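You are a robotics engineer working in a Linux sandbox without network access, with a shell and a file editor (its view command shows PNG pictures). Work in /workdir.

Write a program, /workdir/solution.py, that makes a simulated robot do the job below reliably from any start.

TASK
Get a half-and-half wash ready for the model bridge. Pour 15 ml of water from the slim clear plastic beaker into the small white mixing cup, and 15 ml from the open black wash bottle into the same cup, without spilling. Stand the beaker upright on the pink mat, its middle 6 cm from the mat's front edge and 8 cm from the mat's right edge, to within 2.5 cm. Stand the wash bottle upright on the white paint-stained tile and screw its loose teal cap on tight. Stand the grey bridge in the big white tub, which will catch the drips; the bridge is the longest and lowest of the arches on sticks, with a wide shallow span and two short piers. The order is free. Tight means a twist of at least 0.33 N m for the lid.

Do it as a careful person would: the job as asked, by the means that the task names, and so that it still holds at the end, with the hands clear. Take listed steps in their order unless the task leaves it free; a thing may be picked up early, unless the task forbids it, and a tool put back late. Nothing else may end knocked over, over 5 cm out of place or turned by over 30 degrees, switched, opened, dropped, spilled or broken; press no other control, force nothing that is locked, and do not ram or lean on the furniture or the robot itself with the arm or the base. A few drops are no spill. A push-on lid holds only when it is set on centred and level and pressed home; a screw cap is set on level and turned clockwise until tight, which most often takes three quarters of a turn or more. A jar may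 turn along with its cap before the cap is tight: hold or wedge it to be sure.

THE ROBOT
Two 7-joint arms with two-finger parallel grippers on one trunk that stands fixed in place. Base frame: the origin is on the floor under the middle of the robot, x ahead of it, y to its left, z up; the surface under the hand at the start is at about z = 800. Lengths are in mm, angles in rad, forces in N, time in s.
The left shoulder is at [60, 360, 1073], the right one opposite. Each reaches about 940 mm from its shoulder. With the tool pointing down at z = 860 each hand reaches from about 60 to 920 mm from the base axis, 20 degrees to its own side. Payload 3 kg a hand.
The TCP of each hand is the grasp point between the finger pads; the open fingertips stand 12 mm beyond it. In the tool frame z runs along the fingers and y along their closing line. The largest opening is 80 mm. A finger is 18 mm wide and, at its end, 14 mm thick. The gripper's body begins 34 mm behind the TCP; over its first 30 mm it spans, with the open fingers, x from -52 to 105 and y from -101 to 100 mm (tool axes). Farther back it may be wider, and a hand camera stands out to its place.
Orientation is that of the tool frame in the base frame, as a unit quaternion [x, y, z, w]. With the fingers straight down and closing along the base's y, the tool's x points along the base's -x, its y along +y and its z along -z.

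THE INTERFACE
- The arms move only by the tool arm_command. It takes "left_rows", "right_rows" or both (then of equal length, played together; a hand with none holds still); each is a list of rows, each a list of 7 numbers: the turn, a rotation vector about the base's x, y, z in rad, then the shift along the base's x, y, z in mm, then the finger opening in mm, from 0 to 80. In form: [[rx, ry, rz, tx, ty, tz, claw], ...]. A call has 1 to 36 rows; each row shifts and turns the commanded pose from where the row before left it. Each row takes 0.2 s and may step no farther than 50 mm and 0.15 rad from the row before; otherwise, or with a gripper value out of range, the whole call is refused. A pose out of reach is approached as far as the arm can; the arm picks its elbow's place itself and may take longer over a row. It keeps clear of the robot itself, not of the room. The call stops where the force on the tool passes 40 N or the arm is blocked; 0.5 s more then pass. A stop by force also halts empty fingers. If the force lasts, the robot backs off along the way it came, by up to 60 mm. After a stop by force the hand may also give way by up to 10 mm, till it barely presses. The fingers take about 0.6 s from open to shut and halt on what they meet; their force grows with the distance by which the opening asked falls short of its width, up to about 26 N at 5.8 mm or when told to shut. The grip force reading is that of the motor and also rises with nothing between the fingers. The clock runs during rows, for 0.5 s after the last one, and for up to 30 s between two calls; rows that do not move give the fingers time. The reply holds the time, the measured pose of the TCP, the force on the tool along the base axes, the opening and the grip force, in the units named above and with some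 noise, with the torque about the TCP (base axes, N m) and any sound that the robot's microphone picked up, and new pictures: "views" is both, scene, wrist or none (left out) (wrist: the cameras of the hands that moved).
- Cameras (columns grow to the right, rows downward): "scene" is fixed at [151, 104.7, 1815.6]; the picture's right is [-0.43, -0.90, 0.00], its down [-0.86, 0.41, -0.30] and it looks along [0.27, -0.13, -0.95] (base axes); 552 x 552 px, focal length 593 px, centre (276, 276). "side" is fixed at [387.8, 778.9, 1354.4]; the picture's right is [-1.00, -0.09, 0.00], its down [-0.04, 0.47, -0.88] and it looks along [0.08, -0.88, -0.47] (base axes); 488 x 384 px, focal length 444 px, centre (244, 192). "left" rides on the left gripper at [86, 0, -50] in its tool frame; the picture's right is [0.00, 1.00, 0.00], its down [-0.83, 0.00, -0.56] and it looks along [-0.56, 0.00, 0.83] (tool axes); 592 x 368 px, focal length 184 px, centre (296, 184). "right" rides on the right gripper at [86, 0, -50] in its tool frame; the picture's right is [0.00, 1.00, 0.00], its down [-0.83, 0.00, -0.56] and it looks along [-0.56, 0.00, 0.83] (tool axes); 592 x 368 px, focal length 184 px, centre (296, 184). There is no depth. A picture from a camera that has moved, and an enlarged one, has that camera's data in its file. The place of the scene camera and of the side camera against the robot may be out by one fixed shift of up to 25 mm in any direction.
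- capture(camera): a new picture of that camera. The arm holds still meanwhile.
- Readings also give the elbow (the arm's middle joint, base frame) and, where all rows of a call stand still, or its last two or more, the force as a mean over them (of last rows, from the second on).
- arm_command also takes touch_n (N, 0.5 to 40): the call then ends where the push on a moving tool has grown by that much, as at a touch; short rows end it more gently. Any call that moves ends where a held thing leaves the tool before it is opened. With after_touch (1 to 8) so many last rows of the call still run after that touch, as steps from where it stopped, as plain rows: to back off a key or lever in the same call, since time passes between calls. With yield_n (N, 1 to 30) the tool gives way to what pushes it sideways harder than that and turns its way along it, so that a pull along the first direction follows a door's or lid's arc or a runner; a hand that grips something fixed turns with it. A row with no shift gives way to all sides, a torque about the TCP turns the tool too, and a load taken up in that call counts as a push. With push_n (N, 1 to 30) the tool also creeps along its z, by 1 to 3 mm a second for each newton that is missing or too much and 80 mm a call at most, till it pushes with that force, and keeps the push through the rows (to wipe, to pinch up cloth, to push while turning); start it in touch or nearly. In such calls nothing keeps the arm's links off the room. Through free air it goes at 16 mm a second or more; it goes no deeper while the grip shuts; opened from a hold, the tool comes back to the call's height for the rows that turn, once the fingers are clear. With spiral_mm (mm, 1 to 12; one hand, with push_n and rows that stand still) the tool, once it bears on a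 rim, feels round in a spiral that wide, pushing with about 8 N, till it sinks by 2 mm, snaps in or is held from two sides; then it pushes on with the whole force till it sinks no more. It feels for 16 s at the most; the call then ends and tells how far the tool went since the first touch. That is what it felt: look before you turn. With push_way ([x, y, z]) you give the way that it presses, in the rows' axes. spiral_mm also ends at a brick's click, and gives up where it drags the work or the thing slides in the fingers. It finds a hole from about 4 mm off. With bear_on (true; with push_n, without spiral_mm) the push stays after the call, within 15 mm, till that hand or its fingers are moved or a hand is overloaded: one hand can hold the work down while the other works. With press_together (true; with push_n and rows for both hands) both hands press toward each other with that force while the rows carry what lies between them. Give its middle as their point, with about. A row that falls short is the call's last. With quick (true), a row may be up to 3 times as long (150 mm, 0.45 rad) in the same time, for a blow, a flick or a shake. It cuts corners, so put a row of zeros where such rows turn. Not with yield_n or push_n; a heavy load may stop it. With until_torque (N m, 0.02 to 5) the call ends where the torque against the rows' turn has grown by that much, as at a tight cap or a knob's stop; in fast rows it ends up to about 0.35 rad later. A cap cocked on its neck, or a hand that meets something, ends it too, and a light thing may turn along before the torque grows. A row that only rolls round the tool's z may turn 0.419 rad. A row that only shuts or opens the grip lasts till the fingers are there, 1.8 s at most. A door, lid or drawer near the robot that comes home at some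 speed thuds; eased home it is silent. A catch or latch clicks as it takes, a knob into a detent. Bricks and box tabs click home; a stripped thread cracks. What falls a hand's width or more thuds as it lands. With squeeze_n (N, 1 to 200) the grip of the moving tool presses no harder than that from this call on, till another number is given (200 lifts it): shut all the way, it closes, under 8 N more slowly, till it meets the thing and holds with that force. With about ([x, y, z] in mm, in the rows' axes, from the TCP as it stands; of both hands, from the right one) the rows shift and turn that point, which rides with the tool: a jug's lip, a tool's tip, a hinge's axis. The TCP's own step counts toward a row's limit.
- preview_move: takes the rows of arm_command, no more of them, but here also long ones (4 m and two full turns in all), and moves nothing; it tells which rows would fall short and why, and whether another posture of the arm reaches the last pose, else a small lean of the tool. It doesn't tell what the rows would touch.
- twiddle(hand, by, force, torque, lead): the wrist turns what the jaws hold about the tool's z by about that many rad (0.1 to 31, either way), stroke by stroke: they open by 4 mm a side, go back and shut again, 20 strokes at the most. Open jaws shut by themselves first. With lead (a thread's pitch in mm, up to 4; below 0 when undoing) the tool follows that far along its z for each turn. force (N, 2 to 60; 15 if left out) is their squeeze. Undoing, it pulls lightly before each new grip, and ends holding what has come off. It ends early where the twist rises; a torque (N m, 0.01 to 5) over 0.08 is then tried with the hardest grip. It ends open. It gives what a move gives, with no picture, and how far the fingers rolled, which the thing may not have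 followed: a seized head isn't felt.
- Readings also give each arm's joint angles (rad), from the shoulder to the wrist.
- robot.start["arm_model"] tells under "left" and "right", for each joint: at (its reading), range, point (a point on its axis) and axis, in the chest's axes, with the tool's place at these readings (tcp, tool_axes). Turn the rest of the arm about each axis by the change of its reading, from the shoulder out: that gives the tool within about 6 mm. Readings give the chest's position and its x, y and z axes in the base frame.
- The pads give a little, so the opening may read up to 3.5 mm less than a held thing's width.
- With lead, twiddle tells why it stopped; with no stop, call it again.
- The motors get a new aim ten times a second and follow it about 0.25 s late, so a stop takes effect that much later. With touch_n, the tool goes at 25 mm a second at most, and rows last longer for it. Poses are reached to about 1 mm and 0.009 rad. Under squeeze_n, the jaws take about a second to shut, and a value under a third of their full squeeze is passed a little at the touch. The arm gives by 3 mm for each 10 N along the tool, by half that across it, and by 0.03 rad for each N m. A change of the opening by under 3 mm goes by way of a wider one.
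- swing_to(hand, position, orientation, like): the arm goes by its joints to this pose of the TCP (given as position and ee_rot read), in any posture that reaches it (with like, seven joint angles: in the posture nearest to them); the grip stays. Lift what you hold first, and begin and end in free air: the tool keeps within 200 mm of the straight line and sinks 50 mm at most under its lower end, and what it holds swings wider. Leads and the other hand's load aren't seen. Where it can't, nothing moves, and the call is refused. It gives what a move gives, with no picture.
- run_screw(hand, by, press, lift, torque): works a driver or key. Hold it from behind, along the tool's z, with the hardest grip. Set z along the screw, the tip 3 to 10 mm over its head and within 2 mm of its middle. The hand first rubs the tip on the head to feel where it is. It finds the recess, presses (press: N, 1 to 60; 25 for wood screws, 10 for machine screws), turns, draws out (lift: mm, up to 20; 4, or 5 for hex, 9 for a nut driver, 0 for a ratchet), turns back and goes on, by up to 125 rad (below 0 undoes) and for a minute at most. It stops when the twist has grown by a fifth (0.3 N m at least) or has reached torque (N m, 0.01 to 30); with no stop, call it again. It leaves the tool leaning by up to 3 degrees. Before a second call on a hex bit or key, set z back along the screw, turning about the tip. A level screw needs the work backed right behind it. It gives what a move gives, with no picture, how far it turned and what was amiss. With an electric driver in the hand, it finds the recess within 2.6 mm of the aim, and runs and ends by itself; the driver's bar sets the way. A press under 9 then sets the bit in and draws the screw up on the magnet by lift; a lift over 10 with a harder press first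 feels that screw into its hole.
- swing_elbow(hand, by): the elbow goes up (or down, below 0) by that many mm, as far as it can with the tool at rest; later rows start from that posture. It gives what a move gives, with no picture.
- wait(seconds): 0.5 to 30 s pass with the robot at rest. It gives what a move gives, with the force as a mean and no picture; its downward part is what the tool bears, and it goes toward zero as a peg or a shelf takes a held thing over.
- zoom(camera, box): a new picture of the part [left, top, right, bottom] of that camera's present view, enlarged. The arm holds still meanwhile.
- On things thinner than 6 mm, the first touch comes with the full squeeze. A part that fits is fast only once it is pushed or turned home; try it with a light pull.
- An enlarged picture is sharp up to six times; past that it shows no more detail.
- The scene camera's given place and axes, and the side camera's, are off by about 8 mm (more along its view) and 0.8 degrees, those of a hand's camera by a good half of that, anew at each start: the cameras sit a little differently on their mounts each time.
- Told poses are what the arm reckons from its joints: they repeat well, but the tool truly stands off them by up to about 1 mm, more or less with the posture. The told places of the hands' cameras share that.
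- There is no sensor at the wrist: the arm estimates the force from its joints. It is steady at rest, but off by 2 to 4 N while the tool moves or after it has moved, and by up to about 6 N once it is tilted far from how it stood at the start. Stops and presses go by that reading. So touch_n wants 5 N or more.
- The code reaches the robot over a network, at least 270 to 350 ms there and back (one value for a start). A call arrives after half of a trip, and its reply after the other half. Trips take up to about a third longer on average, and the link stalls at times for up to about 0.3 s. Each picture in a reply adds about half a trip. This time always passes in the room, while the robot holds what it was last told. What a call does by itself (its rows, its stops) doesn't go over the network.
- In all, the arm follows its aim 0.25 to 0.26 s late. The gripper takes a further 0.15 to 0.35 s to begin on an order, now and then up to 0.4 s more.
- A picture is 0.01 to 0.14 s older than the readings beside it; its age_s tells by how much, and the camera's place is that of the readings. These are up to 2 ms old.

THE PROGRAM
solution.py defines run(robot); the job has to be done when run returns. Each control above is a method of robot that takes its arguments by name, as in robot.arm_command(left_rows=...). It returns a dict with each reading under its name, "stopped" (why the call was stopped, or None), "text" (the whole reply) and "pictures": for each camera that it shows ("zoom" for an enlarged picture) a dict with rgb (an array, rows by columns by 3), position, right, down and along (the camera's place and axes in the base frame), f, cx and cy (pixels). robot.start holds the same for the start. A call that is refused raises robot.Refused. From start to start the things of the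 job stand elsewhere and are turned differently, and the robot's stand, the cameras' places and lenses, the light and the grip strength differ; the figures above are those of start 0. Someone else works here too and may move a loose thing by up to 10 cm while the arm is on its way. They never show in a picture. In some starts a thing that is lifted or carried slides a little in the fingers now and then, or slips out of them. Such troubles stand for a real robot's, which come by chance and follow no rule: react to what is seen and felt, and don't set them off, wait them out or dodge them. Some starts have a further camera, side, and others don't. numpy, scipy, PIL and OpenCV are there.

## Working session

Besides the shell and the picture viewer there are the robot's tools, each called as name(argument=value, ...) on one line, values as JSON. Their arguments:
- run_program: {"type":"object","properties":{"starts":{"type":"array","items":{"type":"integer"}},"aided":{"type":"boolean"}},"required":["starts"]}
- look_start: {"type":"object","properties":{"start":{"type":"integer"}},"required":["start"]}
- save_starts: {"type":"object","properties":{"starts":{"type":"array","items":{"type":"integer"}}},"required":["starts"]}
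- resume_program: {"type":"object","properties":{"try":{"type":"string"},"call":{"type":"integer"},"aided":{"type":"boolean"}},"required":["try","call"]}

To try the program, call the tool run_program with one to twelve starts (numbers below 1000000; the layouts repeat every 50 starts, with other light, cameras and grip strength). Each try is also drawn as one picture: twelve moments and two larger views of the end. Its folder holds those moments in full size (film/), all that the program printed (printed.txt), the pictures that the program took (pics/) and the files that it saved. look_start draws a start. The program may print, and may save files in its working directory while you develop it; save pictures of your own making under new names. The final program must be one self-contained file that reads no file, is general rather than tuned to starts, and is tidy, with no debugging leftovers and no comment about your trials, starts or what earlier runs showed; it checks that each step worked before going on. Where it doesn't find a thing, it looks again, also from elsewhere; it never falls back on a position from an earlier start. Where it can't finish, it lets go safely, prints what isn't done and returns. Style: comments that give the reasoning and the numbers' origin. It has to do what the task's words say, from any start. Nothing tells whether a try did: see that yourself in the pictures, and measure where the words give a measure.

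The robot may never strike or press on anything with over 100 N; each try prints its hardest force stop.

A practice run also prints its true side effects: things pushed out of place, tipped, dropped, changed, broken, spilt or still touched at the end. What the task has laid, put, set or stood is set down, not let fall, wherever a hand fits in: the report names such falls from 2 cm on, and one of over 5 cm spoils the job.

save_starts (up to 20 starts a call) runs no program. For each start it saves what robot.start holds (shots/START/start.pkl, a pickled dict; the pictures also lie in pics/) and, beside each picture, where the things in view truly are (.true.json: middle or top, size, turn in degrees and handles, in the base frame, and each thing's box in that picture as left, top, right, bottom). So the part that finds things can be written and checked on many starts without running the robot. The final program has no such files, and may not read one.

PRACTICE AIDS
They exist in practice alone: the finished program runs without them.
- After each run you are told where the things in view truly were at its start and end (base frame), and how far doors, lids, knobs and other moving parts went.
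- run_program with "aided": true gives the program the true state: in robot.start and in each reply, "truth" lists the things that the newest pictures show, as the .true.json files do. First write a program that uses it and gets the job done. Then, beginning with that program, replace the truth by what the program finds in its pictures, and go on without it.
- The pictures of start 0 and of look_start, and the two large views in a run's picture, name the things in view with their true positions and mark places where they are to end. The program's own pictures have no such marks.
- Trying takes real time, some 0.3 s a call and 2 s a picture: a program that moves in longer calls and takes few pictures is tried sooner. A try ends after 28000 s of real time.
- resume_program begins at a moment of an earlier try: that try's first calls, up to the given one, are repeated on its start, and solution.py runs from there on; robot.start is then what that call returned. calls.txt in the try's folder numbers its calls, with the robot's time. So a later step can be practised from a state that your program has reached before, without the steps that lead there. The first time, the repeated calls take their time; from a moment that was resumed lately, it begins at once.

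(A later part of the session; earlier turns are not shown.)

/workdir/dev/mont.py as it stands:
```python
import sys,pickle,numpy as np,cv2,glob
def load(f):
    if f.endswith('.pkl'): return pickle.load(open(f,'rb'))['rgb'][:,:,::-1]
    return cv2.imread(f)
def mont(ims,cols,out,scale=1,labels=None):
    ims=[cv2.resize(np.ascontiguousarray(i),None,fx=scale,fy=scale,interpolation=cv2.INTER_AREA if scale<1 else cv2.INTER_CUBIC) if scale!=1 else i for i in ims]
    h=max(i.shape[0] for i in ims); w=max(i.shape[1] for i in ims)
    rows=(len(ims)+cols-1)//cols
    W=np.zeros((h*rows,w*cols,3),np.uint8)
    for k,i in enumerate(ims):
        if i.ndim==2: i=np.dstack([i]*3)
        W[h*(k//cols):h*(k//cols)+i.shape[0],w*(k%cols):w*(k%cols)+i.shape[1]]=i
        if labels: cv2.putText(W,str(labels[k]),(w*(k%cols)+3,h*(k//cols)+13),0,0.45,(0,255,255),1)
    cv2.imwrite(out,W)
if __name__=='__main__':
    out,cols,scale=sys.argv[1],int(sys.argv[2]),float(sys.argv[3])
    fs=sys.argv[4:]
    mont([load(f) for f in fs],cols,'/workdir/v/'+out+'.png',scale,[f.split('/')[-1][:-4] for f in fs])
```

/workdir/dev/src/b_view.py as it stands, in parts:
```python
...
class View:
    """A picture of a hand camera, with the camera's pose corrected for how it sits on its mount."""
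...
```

View /workdir/v/a.png

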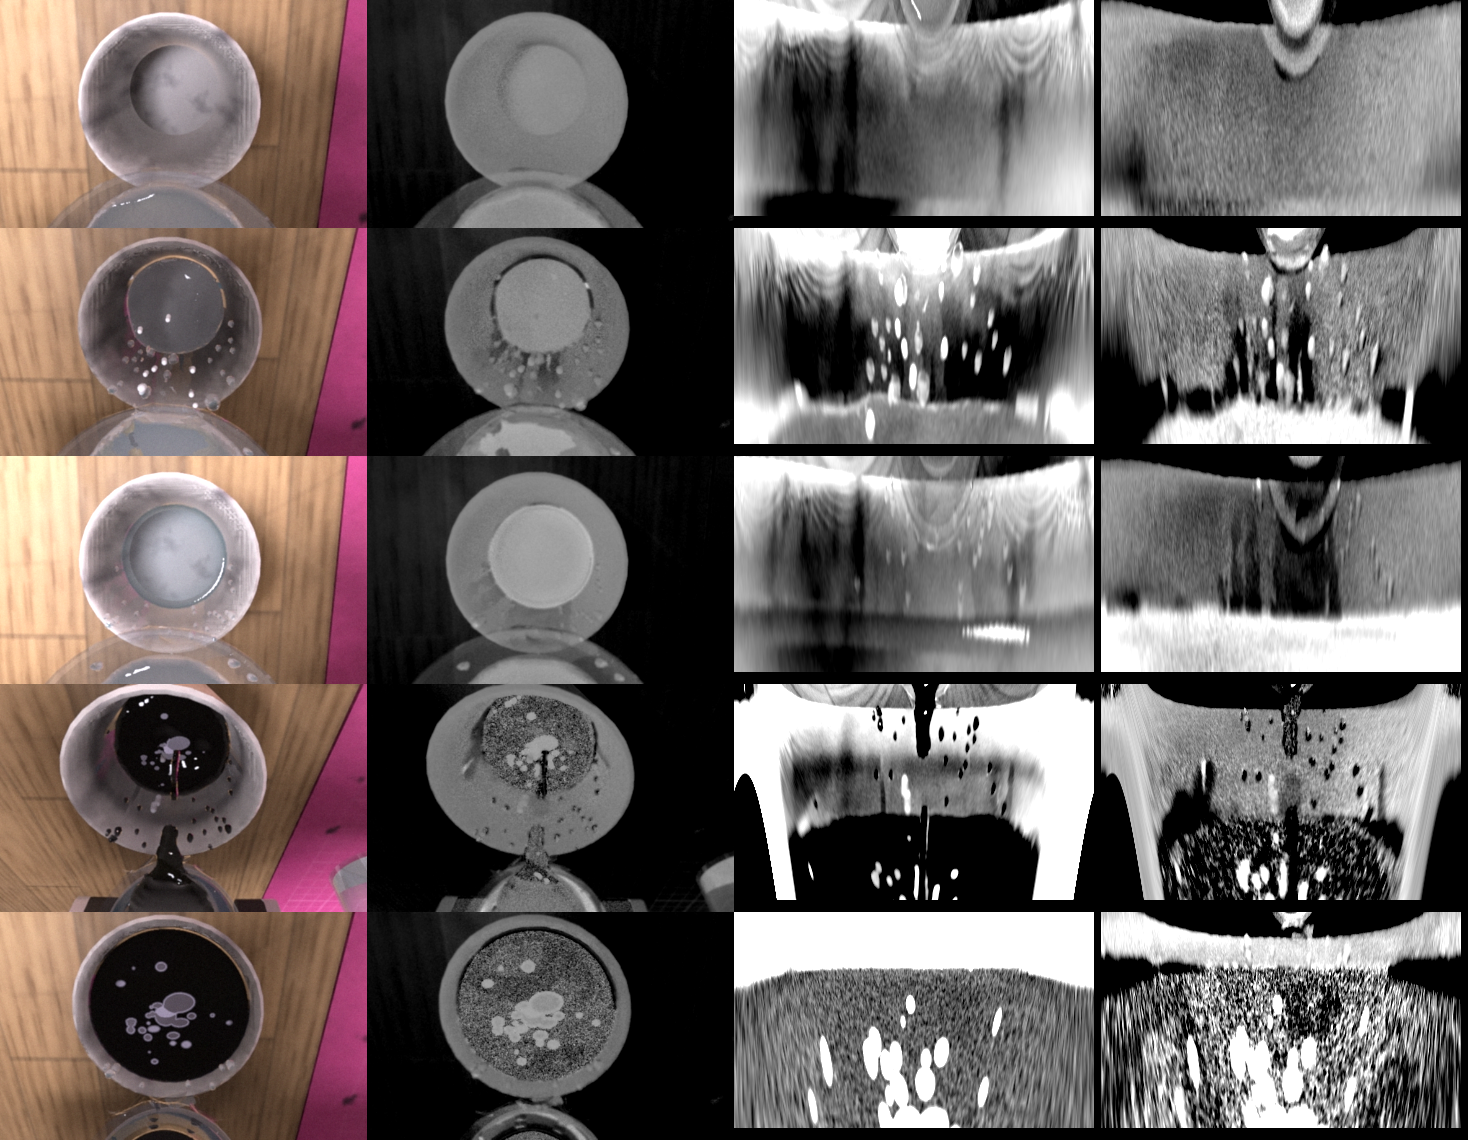

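```bash
cd /workdir/dev; cat > s11.py <<'E'
import pickle,time,sys
exec(''.join(open('src/'+f).read() for f in('a_head.py','b_view.py','c_things.py')))
L=lambda f:pickle.load(open(f,'rb'))
F=L('fix8b.pkl')
def pt(s,h,i,u,w,ax,val):
    S=L(f'../runs/008_start{s}/survey.pkl')
    v=View(S[h][i],*F[s,h]); d=v.axes@np.r_[(np.array([u%829,w%515])/1.4-v.centre)/v.f,1]; o=v.origin
    return (o+d*(val-o[ax])/d[ax]).round()
print(pt(1,'right',4,738,1357,2,740),pt(1,'right',4,712,1362,2,740),pt(1,'right',4,549,1483,2,740),pt(1,'left',2,588,775,2,740))
E
python3 s11.py; python3 mont.py a 3 1 ../shots/26/pics/000_side.png ../shots/22/pics/000_side.png ../shots/13/pics/000_scene.png; ls ../shots/26/pics
```

```text
[-179.    6.  740.] [-135.   17.  740.] [102. 368. 740.] [164. 484. 740.]
000_left.json
000_left.png
000_left.true.json
000_right.json
000_right.png
000_right.true.json
000_scene.json
000_scene.png
000_scene.true.json
000_side.json
000_side.png
000_side.true.json
```

View /workdir/v/a.png

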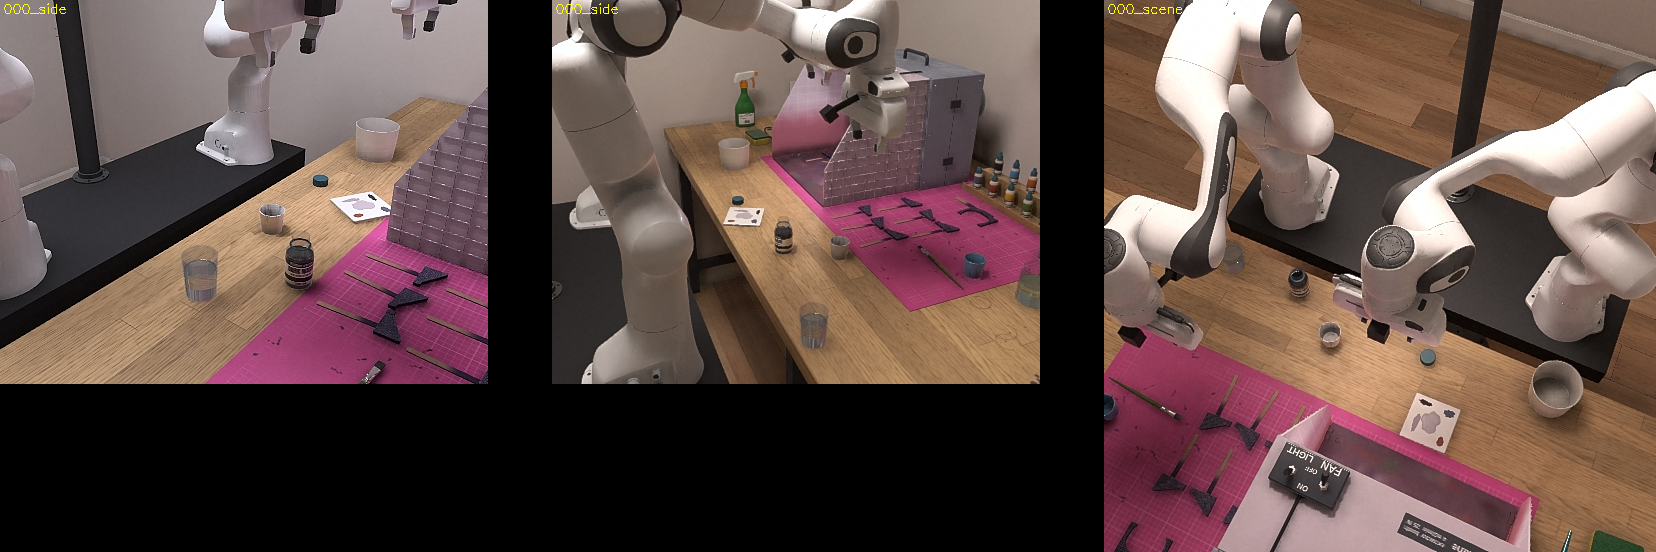

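```bash
cd /workdir && ls dev dev/src runs && cat dev/src/a_head.py dev/src/b_view.py dev/src/c_things.py
```

```text
dev:
base.py
cal.py
cal2.py
e1.py
e2.py
e3.py
e4.py
e5.py
e6.py
e7.py
fix0.pkl
fix8.pkl
fix8b.pkl
geo.py
k2.py
kin.py
lv.py
mont.py
prof.py
s1.py
s10.py
s11.py
s2.py
s3.py
s4.py
s5.py
s6.py
s7.py
s8.py
s9.py
src
t1.py
t2.py
t3.py
tab.py
tab2.py
x_common.py

dev/src:
a_head.py
b_view.py
c_things.py

runs:
004_start0
005_start0
006_start0
007_start0
008_start1
008_start10
008_start13
008_start17
008_start18
008_start3
008_start36
008_start41
008_start47
008_start7
009_start0
010_start0
011_start0
"""Mix a half-and-half wash, put its vessels away and stand the model bridge in the tub.

The hand cameras first survey the bench and calibrate themselves on its grain. Each step then
plans the hand, its headings and the arm's posture against a model of the bench, looks again from
close by before it grips, pours or sets down, and checks what came of it.

Lengths are in mm, in the base frame. Headings, pitches and tilts are in degrees, joints in rad.
"""
import itertools

import cv2
import numpy as np
from scipy.optimize import least_squares
from scipy.spatial.transform import Rotation

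TABLE = 800.0
MAT_THICKNESS = 2.0
HANDS = ("left", "right")
UP = np.array([0.0, 0.0, 1.0])


class Trouble(Exception):
    """A step cannot go on as it was planned."""


# ---------------------------------------------------------------------------------- geometry

def unit(heading):
    """The level direction with that heading."""
    a = np.radians(heading)
    return np.stack([np.cos(a), np.sin(a), np.zeros_like(a)], -1)


def aim(heading, pitch):
    """Tool axes with the camera's side toward heading and the fingers closing level.

    At pitch 0 the fingers point down; as it grows they point along the heading, camera on top.
    """
    heading, pitch = np.broadcast_arrays(np.asarray(heading, float), np.radians(pitch))
    ahead, c, s = unit(heading), np.cos(pitch)[..., None], np.sin(pitch)[..., None]
    x, z = c * ahead + s * UP, s * ahead - c * UP
    return np.stack([x, np.cross(z, x), z], -1)


def at_height(point, z):
    return np.array([point[0], point[1], z], float)


def grid(xs, ys, z):
    x, y = np.meshgrid(xs, ys, indexing="ij")
    return np.stack([x, y, np.full(x.shape, float(z))], -1)


def norm(v):
    return np.linalg.norm(v, axis=-1)


def ramp(value, zero, one):
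    """A soft threshold: 0 at zero, 1 at one."""
    return np.clip((value - zero) / (one - zero), 0, 1)


# ---------------------------------------------------------------------------------- pictures

class View:
    """A picture of a hand camera, with the camera's pose corrected for how it sits on its mount."""

    def __init__(self, picture, mount, wood=(0.0, 0.0), gap=80.0):
        axes = np.array([picture[k] for k in ("right", "down", "along")]).T
        axes = Rotation.from_matrix(axes).as_matrix()
        self.origin = np.array(picture["position"]) + axes @ mount[:3]
        self.axes = axes @ Rotation.from_rotvec(mount[3:]).as_matrix()
        self.rgb, self.f = picture["rgb"], picture["f"]
        self.centre = np.array([picture["cx"], picture["cy"]]) - 0.5
        self.wood, self.gap, self._maps = wood, gap, None

    def pixel(self, points):
        d = (points - self.origin) @ self.axes
        return self.centre + self.f * d[..., :2] / np.maximum(d[..., 2:], 1.0)

    def on_table(self, pixels):
        rays = np.c_[(pixels - self.centre) / self.f, np.ones(len(pixels))] @ self.axes.T
        return self.origin + rays * (TABLE - self.origin[2]) / rays[:, 2:]

    def sample(self, points):
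        """Lightness, blueness, pinkness and visibility (0 to 1) where these points show."""
        if self._maps is None:
            self._maps = self._make_maps()
        uv = self.pixel(points).astype(np.float32).reshape(-1, 2)
        count = len(uv)
        uv = np.resize(uv, (count // 1000 + 1, 1000, 2))      # remap limits a map's sides
        values = cv2.remap(self._maps, uv, None, cv2.INTER_LINEAR).reshape(-1, 4)[:count]
        return values.T.reshape(4, *points.shape[:-1])

    def _make_maps(self):
        # Colour ratios against the bare wood cancel exposure, shade and the camera's cast. The
        # mat is 0.75 pinker and 0.14 bluer than the wood; that share is taken out, so that
        # blueness is 0 on both, 0.3 through water, 0.45 on white or grey and 1.1 on teal.
        r, g, b = np.log(cv2.GaussianBlur(self.rgb.astype(np.float32), (0, 0), 0.6) + 4).transpose(2, 0, 1)
        pink = (r + b) / 2 - g - self.wood[1]
        blue = b - r - self.wood[0] - 0.19 * pink
        # The gripper's body and fingers, traced in the picture, in units of the focal length.
        free = np.ones(r.shape, np.float32)
        inner, outer, root = self.gap / 250 - 0.04, self.gap / 200 + 0.28, self.gap / 150 + 0.72
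        for s in (-1, 1):
            shape = [(s * inner, 0.21), (s * outer, 0.21), (s * root, 0.72), (s * 2, 0.72), (s * 2, 2),
                     (0, 2), (0, 0.72), (s * inner, 0.72)]
            cv2.fillPoly(free, [np.int32(self.centre + self.f * np.array(shape))], 0)
        return np.dstack([(r + g + b) / 3, blue, pink, free]).astype(np.float32)


def wood_colour(pictures):
    """Blueness and pinkness of the bench's wood (red over green over blue) in one camera."""
    points = grid(np.arange(250, 600, 10), np.arange(-600, 600, 10), TABLE)
    _, blue, pink, free = np.hstack([View(p, np.zeros(6)).sample(points) for p in pictures])
    wood = (free > 0.9) & (blue < -0.25) & (np.abs(pink) < 0.15)
    return np.median(blue[wood]), np.median(pink[wood])


def grain_matches(views, search):
    """Pairs of pixels in two views that show the same patch of wood, each with a weight matrix."""
    cell, half = 1.5, 14                    # 40 mm patches hold enough grain to be told apart
    points = grid(np.arange(170, 720, cell), np.arange(-700, 700, cell), TABLE)
    grain, usable = [], []
    for view in views:
        light, blue, pink, free = view.sample(points)
        grain.append(cv2.GaussianBlur(light, (0, 0), 0.6) - cv2.GaussianBlur(light, (0, 0), 5))
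        steep = norm(points - view.origin) < 1.5 * (view.origin[2] - TABLE)
        wood = (free > 0.9) & steep & (np.abs(blue) < 0.15) & (np.abs(pink) < 0.15)
        usable.append(cv2.blur(wood.astype(np.float32), (2 * half + 7,) * 2) > 0.99)
    matches, wide = [], half + search
    for a, b in itertools.combinations(range(len(views)), 2):
        for i, j in np.argwhere((usable[a] & usable[b])[wide:-wide:half, wide:-wide:half]) * half + wide:
            fit = cv2.matchTemplate(grain[b][i - wide:i + wide + 1, j - wide:j + wide + 1],
                                    grain[a][i - half:i + half + 1, j - half:j + half + 1], cv2.TM_CCOEFF_NORMED)
            r, c = np.unravel_index(fit.argmax(), fit.shape)
            if fit[r, c] < 0.65 or min(r, c) == 0 or max(r, c) == 2 * search:
                continue
            # The peak's curvature gives its place between cells, and tells that a match says
            # little along the grain.
            n = fit[r - 1:r + 2, c - 1:c + 2].astype(float)
            mixed = (n[2, 2] + n[0, 0] - n[0, 2] - n[2, 0]) / 4
            curve = -np.array([[n[2, 1] + n[0, 1] - 2 * n[1, 1], mixed], [mixed, n[1, 2] + n[1, 0] - 2 * n[1, 1]]])
            sharp, ways = np.linalg.eigh(curve)
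            if sharp[0] < 0.002:
                continue
            shift = np.array([r, c]) - search + np.linalg.solve(curve, [n[2, 1] - n[0, 1], n[1, 2] - n[1, 0]]) / 2
            weight = (ways * np.sqrt(np.minimum(sharp / (1.02 - fit[r, c]), 1))).T
            matches.append((a, b, views[a].pixel(points[i, j]),
                            views[b].pixel(points[i, j] + at_height(shift * cell, 0)), weight))
    return matches


def calibrate(pictures, wood):
    """The shift and turn of a camera on its mount under which its views of the table agree."""
    mount = np.zeros(6)
    for search in (14, 4):
        matches = grain_matches([View(p, mount, wood) for p in pictures], search)
        if len(matches) < 40:
            raise Trouble("too little of the bench is in view to calibrate a hand camera")
        first, second, pixels_a, pixels_b, weights = map(np.array, zip(*matches))

        def misses(guess):
            miss = np.zeros((len(first), 3))
            for k, picture in enumerate(pictures):
                view = View(picture, guess)
                miss[first == k] += view.on_table(pixels_a[first == k])
                miss[second == k] -= view.on_table(pixels_b[second == k])
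            return (weights @ miss[:, :2, None]).ravel()

        for scale in (2, 0.3):
            mount = least_squares(misses, mount, loss="cauchy", f_scale=scale, x_scale=[1] * 3 + [0.003] * 3).x
    return mount


def find_mat_corner(views):
    """The front right corner of the pink mat, whose edges run along the bench's."""
    xs, ys = np.arange(300, 900, 2.0), np.arange(-800, 800, 2.0)
    _, _, pink, free = np.stack([v.sample(grid(xs, ys, TABLE + MAT_THICKNESS)) for v in views], 1)
    seen = free > 0.9
    mat = ((pink > 0.37) & seen).sum(0) > 0.5 * np.maximum(seen.sum(0), 1)
    rows = np.flatnonzero(mat.sum(1) * 2 > 500)                  # the mat is 940 wide
    if not len(rows):
        raise Trouble("the pink mat is not in view")
    columns = np.flatnonzero(mat[rows[0]:rows[0] + 60].mean(0) > 0.5)
    return np.array([xs[rows[0]] - 1, ys[columns[0]] - 1, TABLE])


# ---------------------------------------------------------------------------------- things

class Thing:
    """A thing of known shape and colour; place is the middle of its foot, once it is found.

    blue and dark are the ranges of its top's blueness and of how much darker that is than what
    lies around it. step is the change of blueness to expect across its outline.
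    """

    yaws = np.zeros(1)

    def __init__(self, name, radius, height, blue, dark, step):
        self.name, self.radius, self.height = name, radius, height
        self.blue, self.dark, self.step = blue, dark, step
        self.place, self.yaw = None, 0.0

    def match(self, views, places, yaws, reach, limit=1.0):
        """How well the thing would explain the pictures (0 to 1) at each of these poses.

        The step is taken between points that lie reach pixels inside and outside the outline.
        """
        total, count = np.zeros((2, len(places)))
        for view in views:
            points, normals, weights, face = self.outline(view.origin, places, yaws)
            pixel = normals * (norm(points - view.origin) / view.f)[..., None]
            inside, outside = view.sample(points - reach * pixel), view.sample(points + reach * pixel)
            seen = weights * inside[3] * outside[3]
            share = seen / (seen.sum(1, keepdims=True) + 1e-6)
            edge = (share * np.clip((inside[1] - outside[1]) / self.step, -0.3, limit)).sum(1)
            light, blue, _, free = view.sample(face)
            dark = (share * outside[0]).sum(1, keepdims=True) - light
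            fits = ramp(np.abs(blue - np.clip(blue, *self.blue)), 0.08, 0)
            fits *= ramp(np.abs(dark - np.clip(dark, *self.dark)), 0.25, 0)
            trust = ramp(seen.sum(1) / weights.sum(1), 0.55, 0.85)
            total += trust * edge * (fits * free).sum(1) / (free.sum(1) + 1e-6)
            count += trust
        return total / np.maximum(count, min(len(views), 2))

    def search(self, views, places, yaws=None):
        """The best of these places and yaws, refined, and its match."""
        _, blue, _, free = np.stack([v.sample(places[:, None] + self.core) for v in views], 1)
        places = places[((blue > self.blue[0] - 0.1) * free).sum((0, 2)) > 0.65 * free.sum((0, 2))]
        if not len(places):
            return None, 0.0, 0.0
        yaws = self.yaws if yaws is None else yaws
        scores = np.array([self.match(views, places, np.full(len(places), yaw), 2.5) for yaw in yaws])
        k, i = np.unravel_index(scores.argmax(), scores.shape)
        place, yaw = places[i], yaws[k]
        for pitch, reach in ((1.8, 2.0), (0.7, 1.2), (0.2, 1.0)):
            span = pitch * np.arange(-3, 4)
            turns = yaw + (span if len(self.yaws) > 1 else self.yaws)
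            near = np.tile(place + grid(span, span, 0).reshape(-1, 3), (len(turns), 1))
            turns = np.repeat(turns, len(span) ** 2)
            best = self.match(views, near, turns, reach, 1.5).argmax()
            place, yaw = near[best], turns[best]
        return place, yaw, self.match(views, place[None], np.array([yaw]), 2.5)[0]


class Round(Thing):
    """A round thing. What shows of it clearly is a cone between two rings (radius, height)."""

    def __init__(self, name, radius, height, low, high, **colour):
        super().__init__(name, radius, height, **colour)
        self.low, self.high = low, high
        self.core = 0.6 * high[0] * unit(np.arange(0, 360, 45)) + high[1] * UP

    def outline(self, eye, places, yaws):
        """The far part of the upper ring, the near part of the lower and the two sides between."""
        (r0, z0), (r1, z1) = self.low, self.high
        away = places + z0 * UP - eye
        level = np.hypot(away[:, :1], away[:, 1:2]) + 1e-6
        graze = np.arccos(np.clip(((r1 - r0) / (z1 - z0) * away[:, 2:] - r0) / level, -1, 1))
        ring = np.tile(np.linspace(-np.pi, np.pi, 36, endpoint=False), (len(places), 1))
        side, one = np.tile(np.linspace(0.1, 0.9, 6), (len(places), 1)), np.ones(6)
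        angle = np.hstack([ring, graze * one, -graze * one]) + np.arctan2(away[:, 1:2], away[:, :1])
        rise = np.hstack([np.abs(ring) <= graze, side, side])[..., None]
        normals = unit(np.degrees(angle))
        points = places[:, None] + normals * (r0 + rise * (r1 - r0)) + (z0 + rise * (z1 - z0)) * UP
        length = np.sin(graze) * level / norm(away)[:, None] * (z1 - z0) / r1 * one
        return points, normals, np.hstack([np.ones_like(ring), length, length]), places[:, None] + self.core


class Flat(Thing):
    """A thing that lies flat, given by its corners about a point well inside it."""

    def __init__(self, name, corners, height, yaws, **colour):
        super().__init__(name, norm(np.array(corners, float)).max(), height, **colour)
        corners, points, normals = np.array([at_height(c, 0) for c in corners]), [], []
        sense = np.sign(np.cross(corners, np.roll(corners, -1, 0))[:, 2].sum())
        for a, b in zip(corners, np.roll(corners, -1, 0)):
            n = max(1, int(norm(b - a) / 9))
            points += [a + (b - a) * (k + 0.5) / n for k in range(n)]
            normals += [sense * np.cross(b - a, UP) / norm(b - a)] * n
        self.yaws, self.points, self.normals = yaws, np.array(points), np.array(normals)
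        self.core = (norm(self.points).min() - 6) * unit(np.arange(0, 360, 45)) + height * UP

    def outline(self, eye, places, yaws):
        """The upper edge of the sides that face away, the middle of those that face the camera."""
        axes = np.stack([unit(yaws), unit(yaws + 90)], 1)
        top = places[:, None] + self.points[:, :2] @ axes + self.height * UP
        normals = self.normals[:, :2] @ axes
        facing = ((top - eye) * normals).sum(-1, keepdims=True) < 0
        return top - facing * self.height / 2 * UP, normals, np.ones(top.shape[:2]), top - 6 * normals
```

```bash
cd /workdir && cat dev/k2.py dev/s5.py dev/s10.py dev/tab.py
```

```text
import numpy as np
from scipy.spatial.transform import Rotation as Rot
class Chain:
    def __init__(self, model, chest):
        self.zero = np.array(model["at"])
        self.low, self.high = np.array(model["range"]).T
        self.point = np.array(model["point"]) + chest
        axis = np.array(model["axis"])
        self.axis = axis / np.linalg.norm(axis, axis=1, keepdims=True)
        self.skew = np.array([np.cross(np.eye(3), a) for a in self.axis])
        self.tcp = np.array(model["tcp"]) + chest
        self.tool = Rot.from_matrix(np.array(model["tool_axes"]).T).as_matrix()
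    def forward(self, q):
        d = (q - self.zero)[..., None, None]
        turns = np.eye(3) + np.sin(d) * self.skew + (1 - np.cos(d)) * (self.skew @ self.skew)
        R, t = np.eye(3), np.zeros(3)
        points, axes = np.zeros((2, len(q), 7, 3))
        for i in range(7):
            points[:, i], axes[:, i] = R @ self.point[i] + t, R @ self.axis[i]
            R = R @ turns[:, i]
            t = points[:, i] - R @ self.point[i]
        return R @ self.tcp + t, R @ self.tool, points, axes
    def follow(self, q, p, R, rounds=2):
        for _ in range(rounds):
            p0, R0, points, axes = self.forward(q)
            turn = Rot.from_matrix(R @ R0.transpose(0, 2, 1)).as_rotvec()
            miss = np.hstack([(p - p0) / 1000, 0.3 * turn])
            Jt = np.concatenate([np.cross(axes, p0[:, None] - points) / 1000, 0.3 * axes], 2)
            step = (Jt @ np.linalg.solve(Jt.transpose(0, 2, 1) @ Jt + 1e-5 * np.eye(6), miss[..., None]))[..., 0]
            step /= np.maximum(1, np.abs(step).max(1, keepdims=True) / 0.4)
            q = np.clip(q + step, self.low, self.high)
        return q, 1000 * np.linalg.norm(miss, axis=1)
    def margin(self, q):
        return np.minimum(q - self.low, self.high - q).min(-1)
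    def postures(self, p, R, n=200):
        rng=np.random.default_rng(0)
        q=np.array([0,0,0,2.2,0,1.2,-0.8])+rng.uniform(-1,1,(n,7))*[1.2,.7,1.5,.5,1,.7,2.5]
        q,e=self.follow(q,np.array(p,float),R,25)
        return q[e<1]
import pickle,time,sys
exec(''.join(open('src/'+f).read() for f in('a_head.py','b_view.py','c_things.py')))
L=lambda f:pickle.load(open(f,'rb'))
np.set_printoptions(precision=1,suppress=True,linewidth=170)
F=L('fix8b.pkl')
TH={'slop tub':Round('tub',52,80,(51.5,78),(52,80),blue=(.3,.5),dark=(-.5,.6),step=.2),'palette tile':Flat('tile',[(50,50),(-50,50),(-50,-50),(50,-50)],7,np.arange(0,90,7.5),blue=(.35,.6),dark=(-1.2,-.2),step=.35),
'lid':Round('cap',17,16,(17,0),(17,16),blue=(.75,1.4),dark=(-.1,1),step=.6),'wash bottle':Round('bottle',22,90,(21.5,0),(21.5,58),blue=(.4,1.2),dark=(.45,2.5),step=.25),'mixing cup':Round('cup',24,42,(23.8,41),(24,42),blue=(.36,.52),dark=(-.5,.7),step=.33),'water beaker':Round('beaker',27.5,72,(23,0),(25,47),blue=(.2,.55),dark=(-1,.4),step=.22)}
for s in (1,3,7,10,13,17,18,36,41,47):
    S=L(f'../runs/008_start{s}/survey.pkl'); T=S['truth']; V=[View(p,*F[s,h]) for h in HANDS for p in S[h]]
    c=find_mat_corner(V); G=(c+grid(np.arange(-270,120,4),np.arange(-250,1050,4),0)).reshape(-1,3)
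    print(s)
    for n,th in TH.items():
        t=time.time(); p,yaw,sc=th.search(V,G); tr=np.array(T[n]['centre']); dt=time.time()-t
        far=G[norm((G-tr)[:,:2])>45]; _,_,s2=th.search(V,far)
        one=[]
        for v in V:
            u=v.pixel(tr)
            if v.sample(tr[None])[3,0]>.9 and 30<u[0]<560 and u[1]>30 and norm(tr-v.origin)<1.5*(v.origin-tr)[2]:
                p1,_,s1=th.search([v],G[norm((G-tr)[:,:2])<130]); one.append('%.1f/%.2f'%(-1 if p1 is None else norm((p1-tr)[:2]),s1))
        print('  %-6s'%th.name,(p-tr)[:2],'%.2f other %.2f t %.1f'%(sc,s2,dt),*one)
import pickle,time,sys
exec(''.join(open('src/'+f).read() for f in('a_head.py','b_view.py','c_things.py')))
from mont import mont
L=lambda f:pickle.load(open(f,'rb'))
F=L('fix0.pkl'); ims=[]
w=wood_colour([L(f'../runs/005_start0/x_cal_right{i}.pkl') for i in range(5)])
g=lambda a:np.clip(a,0,255).astype(np.uint8)
for n in 'b42 b52 b_end d72 d_end'.split():
    v=View(L(f'../runs/006_start0/x_{n}.pkl'),F['right'],w,53); c=np.array([437,-228,800.])
    z=np.arange(48,-6,-.25); h=np.degrees(np.arctan2(*(c-v.origin)[1::-1])); print(n,(v.origin-c).round(),v.f)
    G=c+unit(h+np.arange(-180,180,1.))[None]*(18+5*z/42)[:,None,None]+z[:,None,None]*UP
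    l,b,p,f=v.sample(G); k=.62
    ims+=[cv2.resize(g(v.rgb[:,:,::-1]*1.5),None,fx=k,fy=k),cv2.resize(g(v._maps[...,1]*300),None,fx=k,fy=k),g(128+(l-np.median(l))*300),g(128+(b-np.median(b))*1200)]
mont(ims,4,'../v/a.png')
import json,glob,pickle
import numpy as np
def things(s):
    out={}
    for f in glob.glob(f'/workdir/shots/{s}/pics/*.true.json'):
        for t in json.load(open(f))['things']:
            key=(t['name'],tuple(t['centre']))
            out[key]=t
    return list(out.values())
if __name__=='__main__':
  names={}
  for s in range(50):
    for t in things(s):
        names.setdefault(t['name'],[]).append((s,t))
  for n,l in names.items():
    c=np.array([t['centre'] for s,t in l])
    print(n,len(l),c.min(0),c.max(0),{tuple(t.get('size',[])) for s,t in l})
```

```bash
cd /workdir && cat dev/base.py dev/x_common.py dev/e6.py dev/e7.py
```

```text
import numpy as np, cv2, pickle, time
from scipy.spatial.transform import Rotation as Rot
DOWN=np.diag([-1.,1,-1])
def rz(a): return Rot.from_rotvec([0,0,np.radians(a)]).as_matrix()
def ry(a): return Rot.from_rotvec([0,np.radians(a),0]).as_matrix()
def rx(a): return Rot.from_rotvec([np.radians(a),0,0]).as_matrix()
def ori(yaw=0,pitch=0): return rz(yaw)@ry(-pitch)@DOWN   # pitch>0: fingers point along heading
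class B:
    def __init__(s,robot):
        s.r=robot; s.last=robot.start; s.n=0; s.truth={}; s.log=[]
        s.upd(robot.start)
    def upd(s,r):
        if 'left_position' in r: s.last=r
        t=r.get('truth')
        if t:
            if isinstance(t,dict): t=t.get('things',[])
            for x in t:
                n=x['name']
                if n=='mixing cup' and x['centre'][0]>640: continue
                s.truth[n]=x
        return r
    def pose(s,h):
        return np.array(s.last[h+'_position']),Rot.from_quat(s.last[h+'_ee_rot']).as_matrix()
    gap={'left':80,'right':80}
    def rows(s,h,p,R,step=35,ang=0.12,n=None):
        p0,R0=s.pose(h)
        if p is None: p=p0
        if R is None: R=R0
        rv=Rot.from_matrix(R@R0.T).as_rotvec(); d=np.array(p,float)-p0
        k=max(1,int(np.ceil(np.linalg.norm(d)/step)),int(np.ceil(np.linalg.norm(rv)/ang)))
        if n: k=max(n,k)
        return [[*map(float,rv/k),*map(float,d/k),s.gap[h]]]*k
    def go(s,h,p=None,R=None,step=35,ang=0.12,**kw):
        rows=s.rows(h,p,R,step,ang)
        for i in range(0,len(rows),36):
            r=s.upd(s.r.arm_command(**{h+'_rows':rows[i:i+36]},**kw))
            if r['stopped']: print('STOP',r['stopped']); break
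        p1,R1=s.pose(h)
        print('go',h,np.round(p1,1),'err',None if p is None else np.round(p1-p,1),None if R is None else round(np.degrees(Rot.from_matrix(R@R1.T).magnitude()),2),'q',r[h+'_joint angles'],'F',r[h+'_force'],'t',r['time'])
        return r
    def grip(s,h,g,**kw):
        s.gap[h]=g
        r=s.upd(s.r.arm_command(**{h+'_rows':[[0,0,0,0,0,0,g]]*3},**kw))
        print('grip',h,g,r[h+'_finger_gap'],r[h+'_grip_force'],r[h+'_force'],r['stopped'])
        return r
    def pic(s,c,name,box=None):
        r=s.upd(s.r.capture(camera=c) if box is None else s.r.zoom(camera=c,box=[int(round(b)) for b in box]))
        P=dict(r['pictures'][c if box is None else 'zoom'])
        P['state']={k:v for k,v in s.last.items() if k not in('pictures',)}; P['cam']=c; P['truth']=dict(s.truth)
        pickle.dump(P,open(f'x_{name}.pkl','wb'))
        return P
    def campose(s,h):
        p,R=s.pose(h)
        return dict(position=p+R@[86,0,-50.3],right=R@[0,1,0],down=R@[-0.8275,0,-0.5615],along=R@[-0.5615,0,0.8275],f=183.7,cx=296,cy=184)
    def zoom_at(s,c,name,X,half):
        P=s.campose(c) if c in('left','right') else s.fixed[c]
        u,v,d=proj(P,X); W,H=2*P['cx'],2*P['cy']
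        r=min(half*P['f']/d,H/2); 
        u=np.clip(u,r,W-r); v=np.clip(v,r,H-r)
        return s.pic(c,name,[u-r,v-r,u+r,v+r])
def proj(P,X):
    d=np.asarray(X,float)-P['position']; z=d@np.array(P['along'])
    return P['cx']+P['f']*(d@np.array(P['right']))/z,P['cy']+P['f']*(d@np.array(P['down']))/z,z
def aim(h,p): return rz(h)@ry(-p)@np.diag([1.,-1,-1])
def swing(b,K,h,p,R,q7=None):
    k=K[h]; q=k.postures(p,R,400); q0=np.array(b.last[h+'_joint angles'])
    c=np.abs(q-q0)[:,:6].max(1)-4*np.minimum(k.margin(q),.3)+(0.3*np.abs(q-q0)[:,6] if q7 is None else 2*np.abs(q[:,6]-q7))
    q=q[c.argmin()]; t=b.last['time']
    r=b.upd(b.r.swing_to(hand=h,position=list(map(float,p)),orientation=Rot.from_matrix(R).as_quat().tolist(),like=q.tolist()))
    print('swing',h,q.round(2),'got',r[h+'_joint angles'],'dq',np.abs(q-q0).max().round(2),'dt',round(r['time']-t,1),r['stopped'],r[h+'_position'])
    return r
def run(robot):
    b=B(robot); S=pickle.load(open('/workdir/shots/0/start.pkl','rb')) if 'arm_model' not in robot.start else robot.start
    K={h:Chain(S['arm_model'][h],np.array(S['chest position'])) for h in('left','right')}
    h='right'; T=b.truth; H=150
    swing(b,K,'left',[380,480,1050],aim(180,0))
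    r=swing(b,K,h,[320,220,900],aim(235,0))
    b.go(h,[320,220,814.5],aim(235,0),step=20); b.grip(h,0)
    b.go(h,[320,220,960]); swing(b,K,h,[347,-30,960],aim(345,0),q7=-3); b.go(h,[347,-30,916],aim(345,0)); 
    swing(b,K,'left',[430,150,1000],aim(90,-90))
    t=lambda:print([(n,T[n]['centre'],T[n]['yaw'],T[n]['tilt']) for n in('lid','wash bottle') if n in T])
    r=b.go(h,[347,-30,890],aim(345,0),step=2,touch_n=6)
    r=b.upd(robot.arm_command(right_rows=[[0,0,-.3,0,0,0,0]]*15,push_n=8,until_torque=.3,views='wrist'))
    print(r['stopped'],r['right_position'],r['right_force'],r['right_ft_torque'],r['right_joint angles'],r['time']); t()
    p,R=b.pose(h); b.go(h,p+[0,0,15],step=5,views='wrist'); t()
    b.go(h,[430,0,1060],aim(180,0),step=25,views='wrist'); t(); b.pic('left','h0')
    b.go('left',[430,0,1000],aim(90,-90),step=25); b.grip('left',0); b.pic('left','h1'); t()
    for i in range(8):
        r=b.upd(robot.arm_command(right_rows=[[0,0,-.05,0,0,0,0]]*4+[[0]*7]*2,views='wrist'))
        print(i,r['stopped'],r['right_position'],r['right_force'],r['right_ft_torque'],r['left_ft_torque'],r['right_joint angles'][6],r['time'],[l for l in r['text'].split('\n') if 'sound' in l]); t()
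        if abs(r['right_ft_torque'][2])>1.0: break
    b.grip('left',80); b.go('left',[430,150,1000]); b.go(h,[347,-29,910],step=25); b.go(h,[347,-29,890],step=3,touch_n=6); b.grip(h,80); b.go(h,[347,-29,1000],views='wrist'); t()
def run(robot):
    b=B(robot); S=robot.start; b.fixed=S['pictures']
    K={h:Chain(S['arm_model'][h],np.array(S['chest position'])) for h in('left','right')}
    h='left'; T=b.truth
    t=lambda:print([(n,T[n]['centre'],T[n]['yaw'],T[n]['tilt'],T[n]['foot_top_z']) for n in T if 'arch' in n or 'tub' in n or 'portal' in n])
    b.go(h,[420,260,1100],step=45)
    R=aim(-14,35); G=np.array([792.5,241,822.5])
    swing(b,K,h,[560,270,950],R); b.gap[h]=42
    b.go(h,G-R[:,2]*60,R); b.pic(h,'b0'); b.zoom_at(h,'b0z',[790,205,815],85); t()
    b.go(h,G,R,step=15); b.pic(h,'b1'); b.grip(h,0); b.pic(h,'b2'); t()
    b.go(h,G+[-15,3,12],R,step=8); b.pic(h,'b3'); t()
    b.go(h,G+[-70,10,25],R); R2=aim(31,35); P=np.array([630,270,822.5])
    b.go(h,P+[0,0,25],R2); b.go(h,P,R2,step=8); b.grip(h,42); b.go(h,P+[0,0,60],R2); b.pic(h,'b4'); t()
    # pier centre
    C=P+rz(45)@(np.array([810.5,236,822.5])-G); R3=aim(-59,40); G2=C-rz(-59)[:,0]*2; G2[2]=821.5; b.gap[h]=80
    b.go(h,G2-R3[:,2]*60,R3); b.pic(h,'b5'); b.go(h,G2,R3,step=15); b.pic(h,'b6'); b.grip(h,0); b.pic(h,'b7'); t()
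    b.go(h,G2+[0,0,130],R3,step=25); b.pic(h,'b8'); t()
    b.go('right',[330,-20,960],aim(65,60))
    hd=-40; u=rz(hd)[:,0]
    for i in range(2):
        tub=np.array(T['slop tub']['centre']); tub[2]=800
        R4=aim(hd,-28); e=np.radians(68); tcp=tub-u*(14+107*np.cos(e))+[0,0,3+107*np.sin(e)]
        b.go(h,tcp+[0,0,100]+u*10,R4); b.pic(h,'b9'); t()
    b.zoom_at('right','r0',tub+[0,0,90],120)
    b.go(h,tcp+[0,0,15]+u*6,R4,step=20); b.go(h,tcp+[0,0,-12]+u*6,R4,step=3,touch_n=5); b.pic(h,'b10'); t(); b.zoom_at('right','r1',tub+[0,0,90],120)
    b.grip(h,80); b.pic(h,'b11'); t(); p,_=b.pose(h); b.go(h,p+[0,0,90]); b.pic(h,'b12'); t(); b.zoom_at('right','r2',tub+[0,0,90],120); b.zoom_at('side','r3',tub+[0,0,90],120)
```

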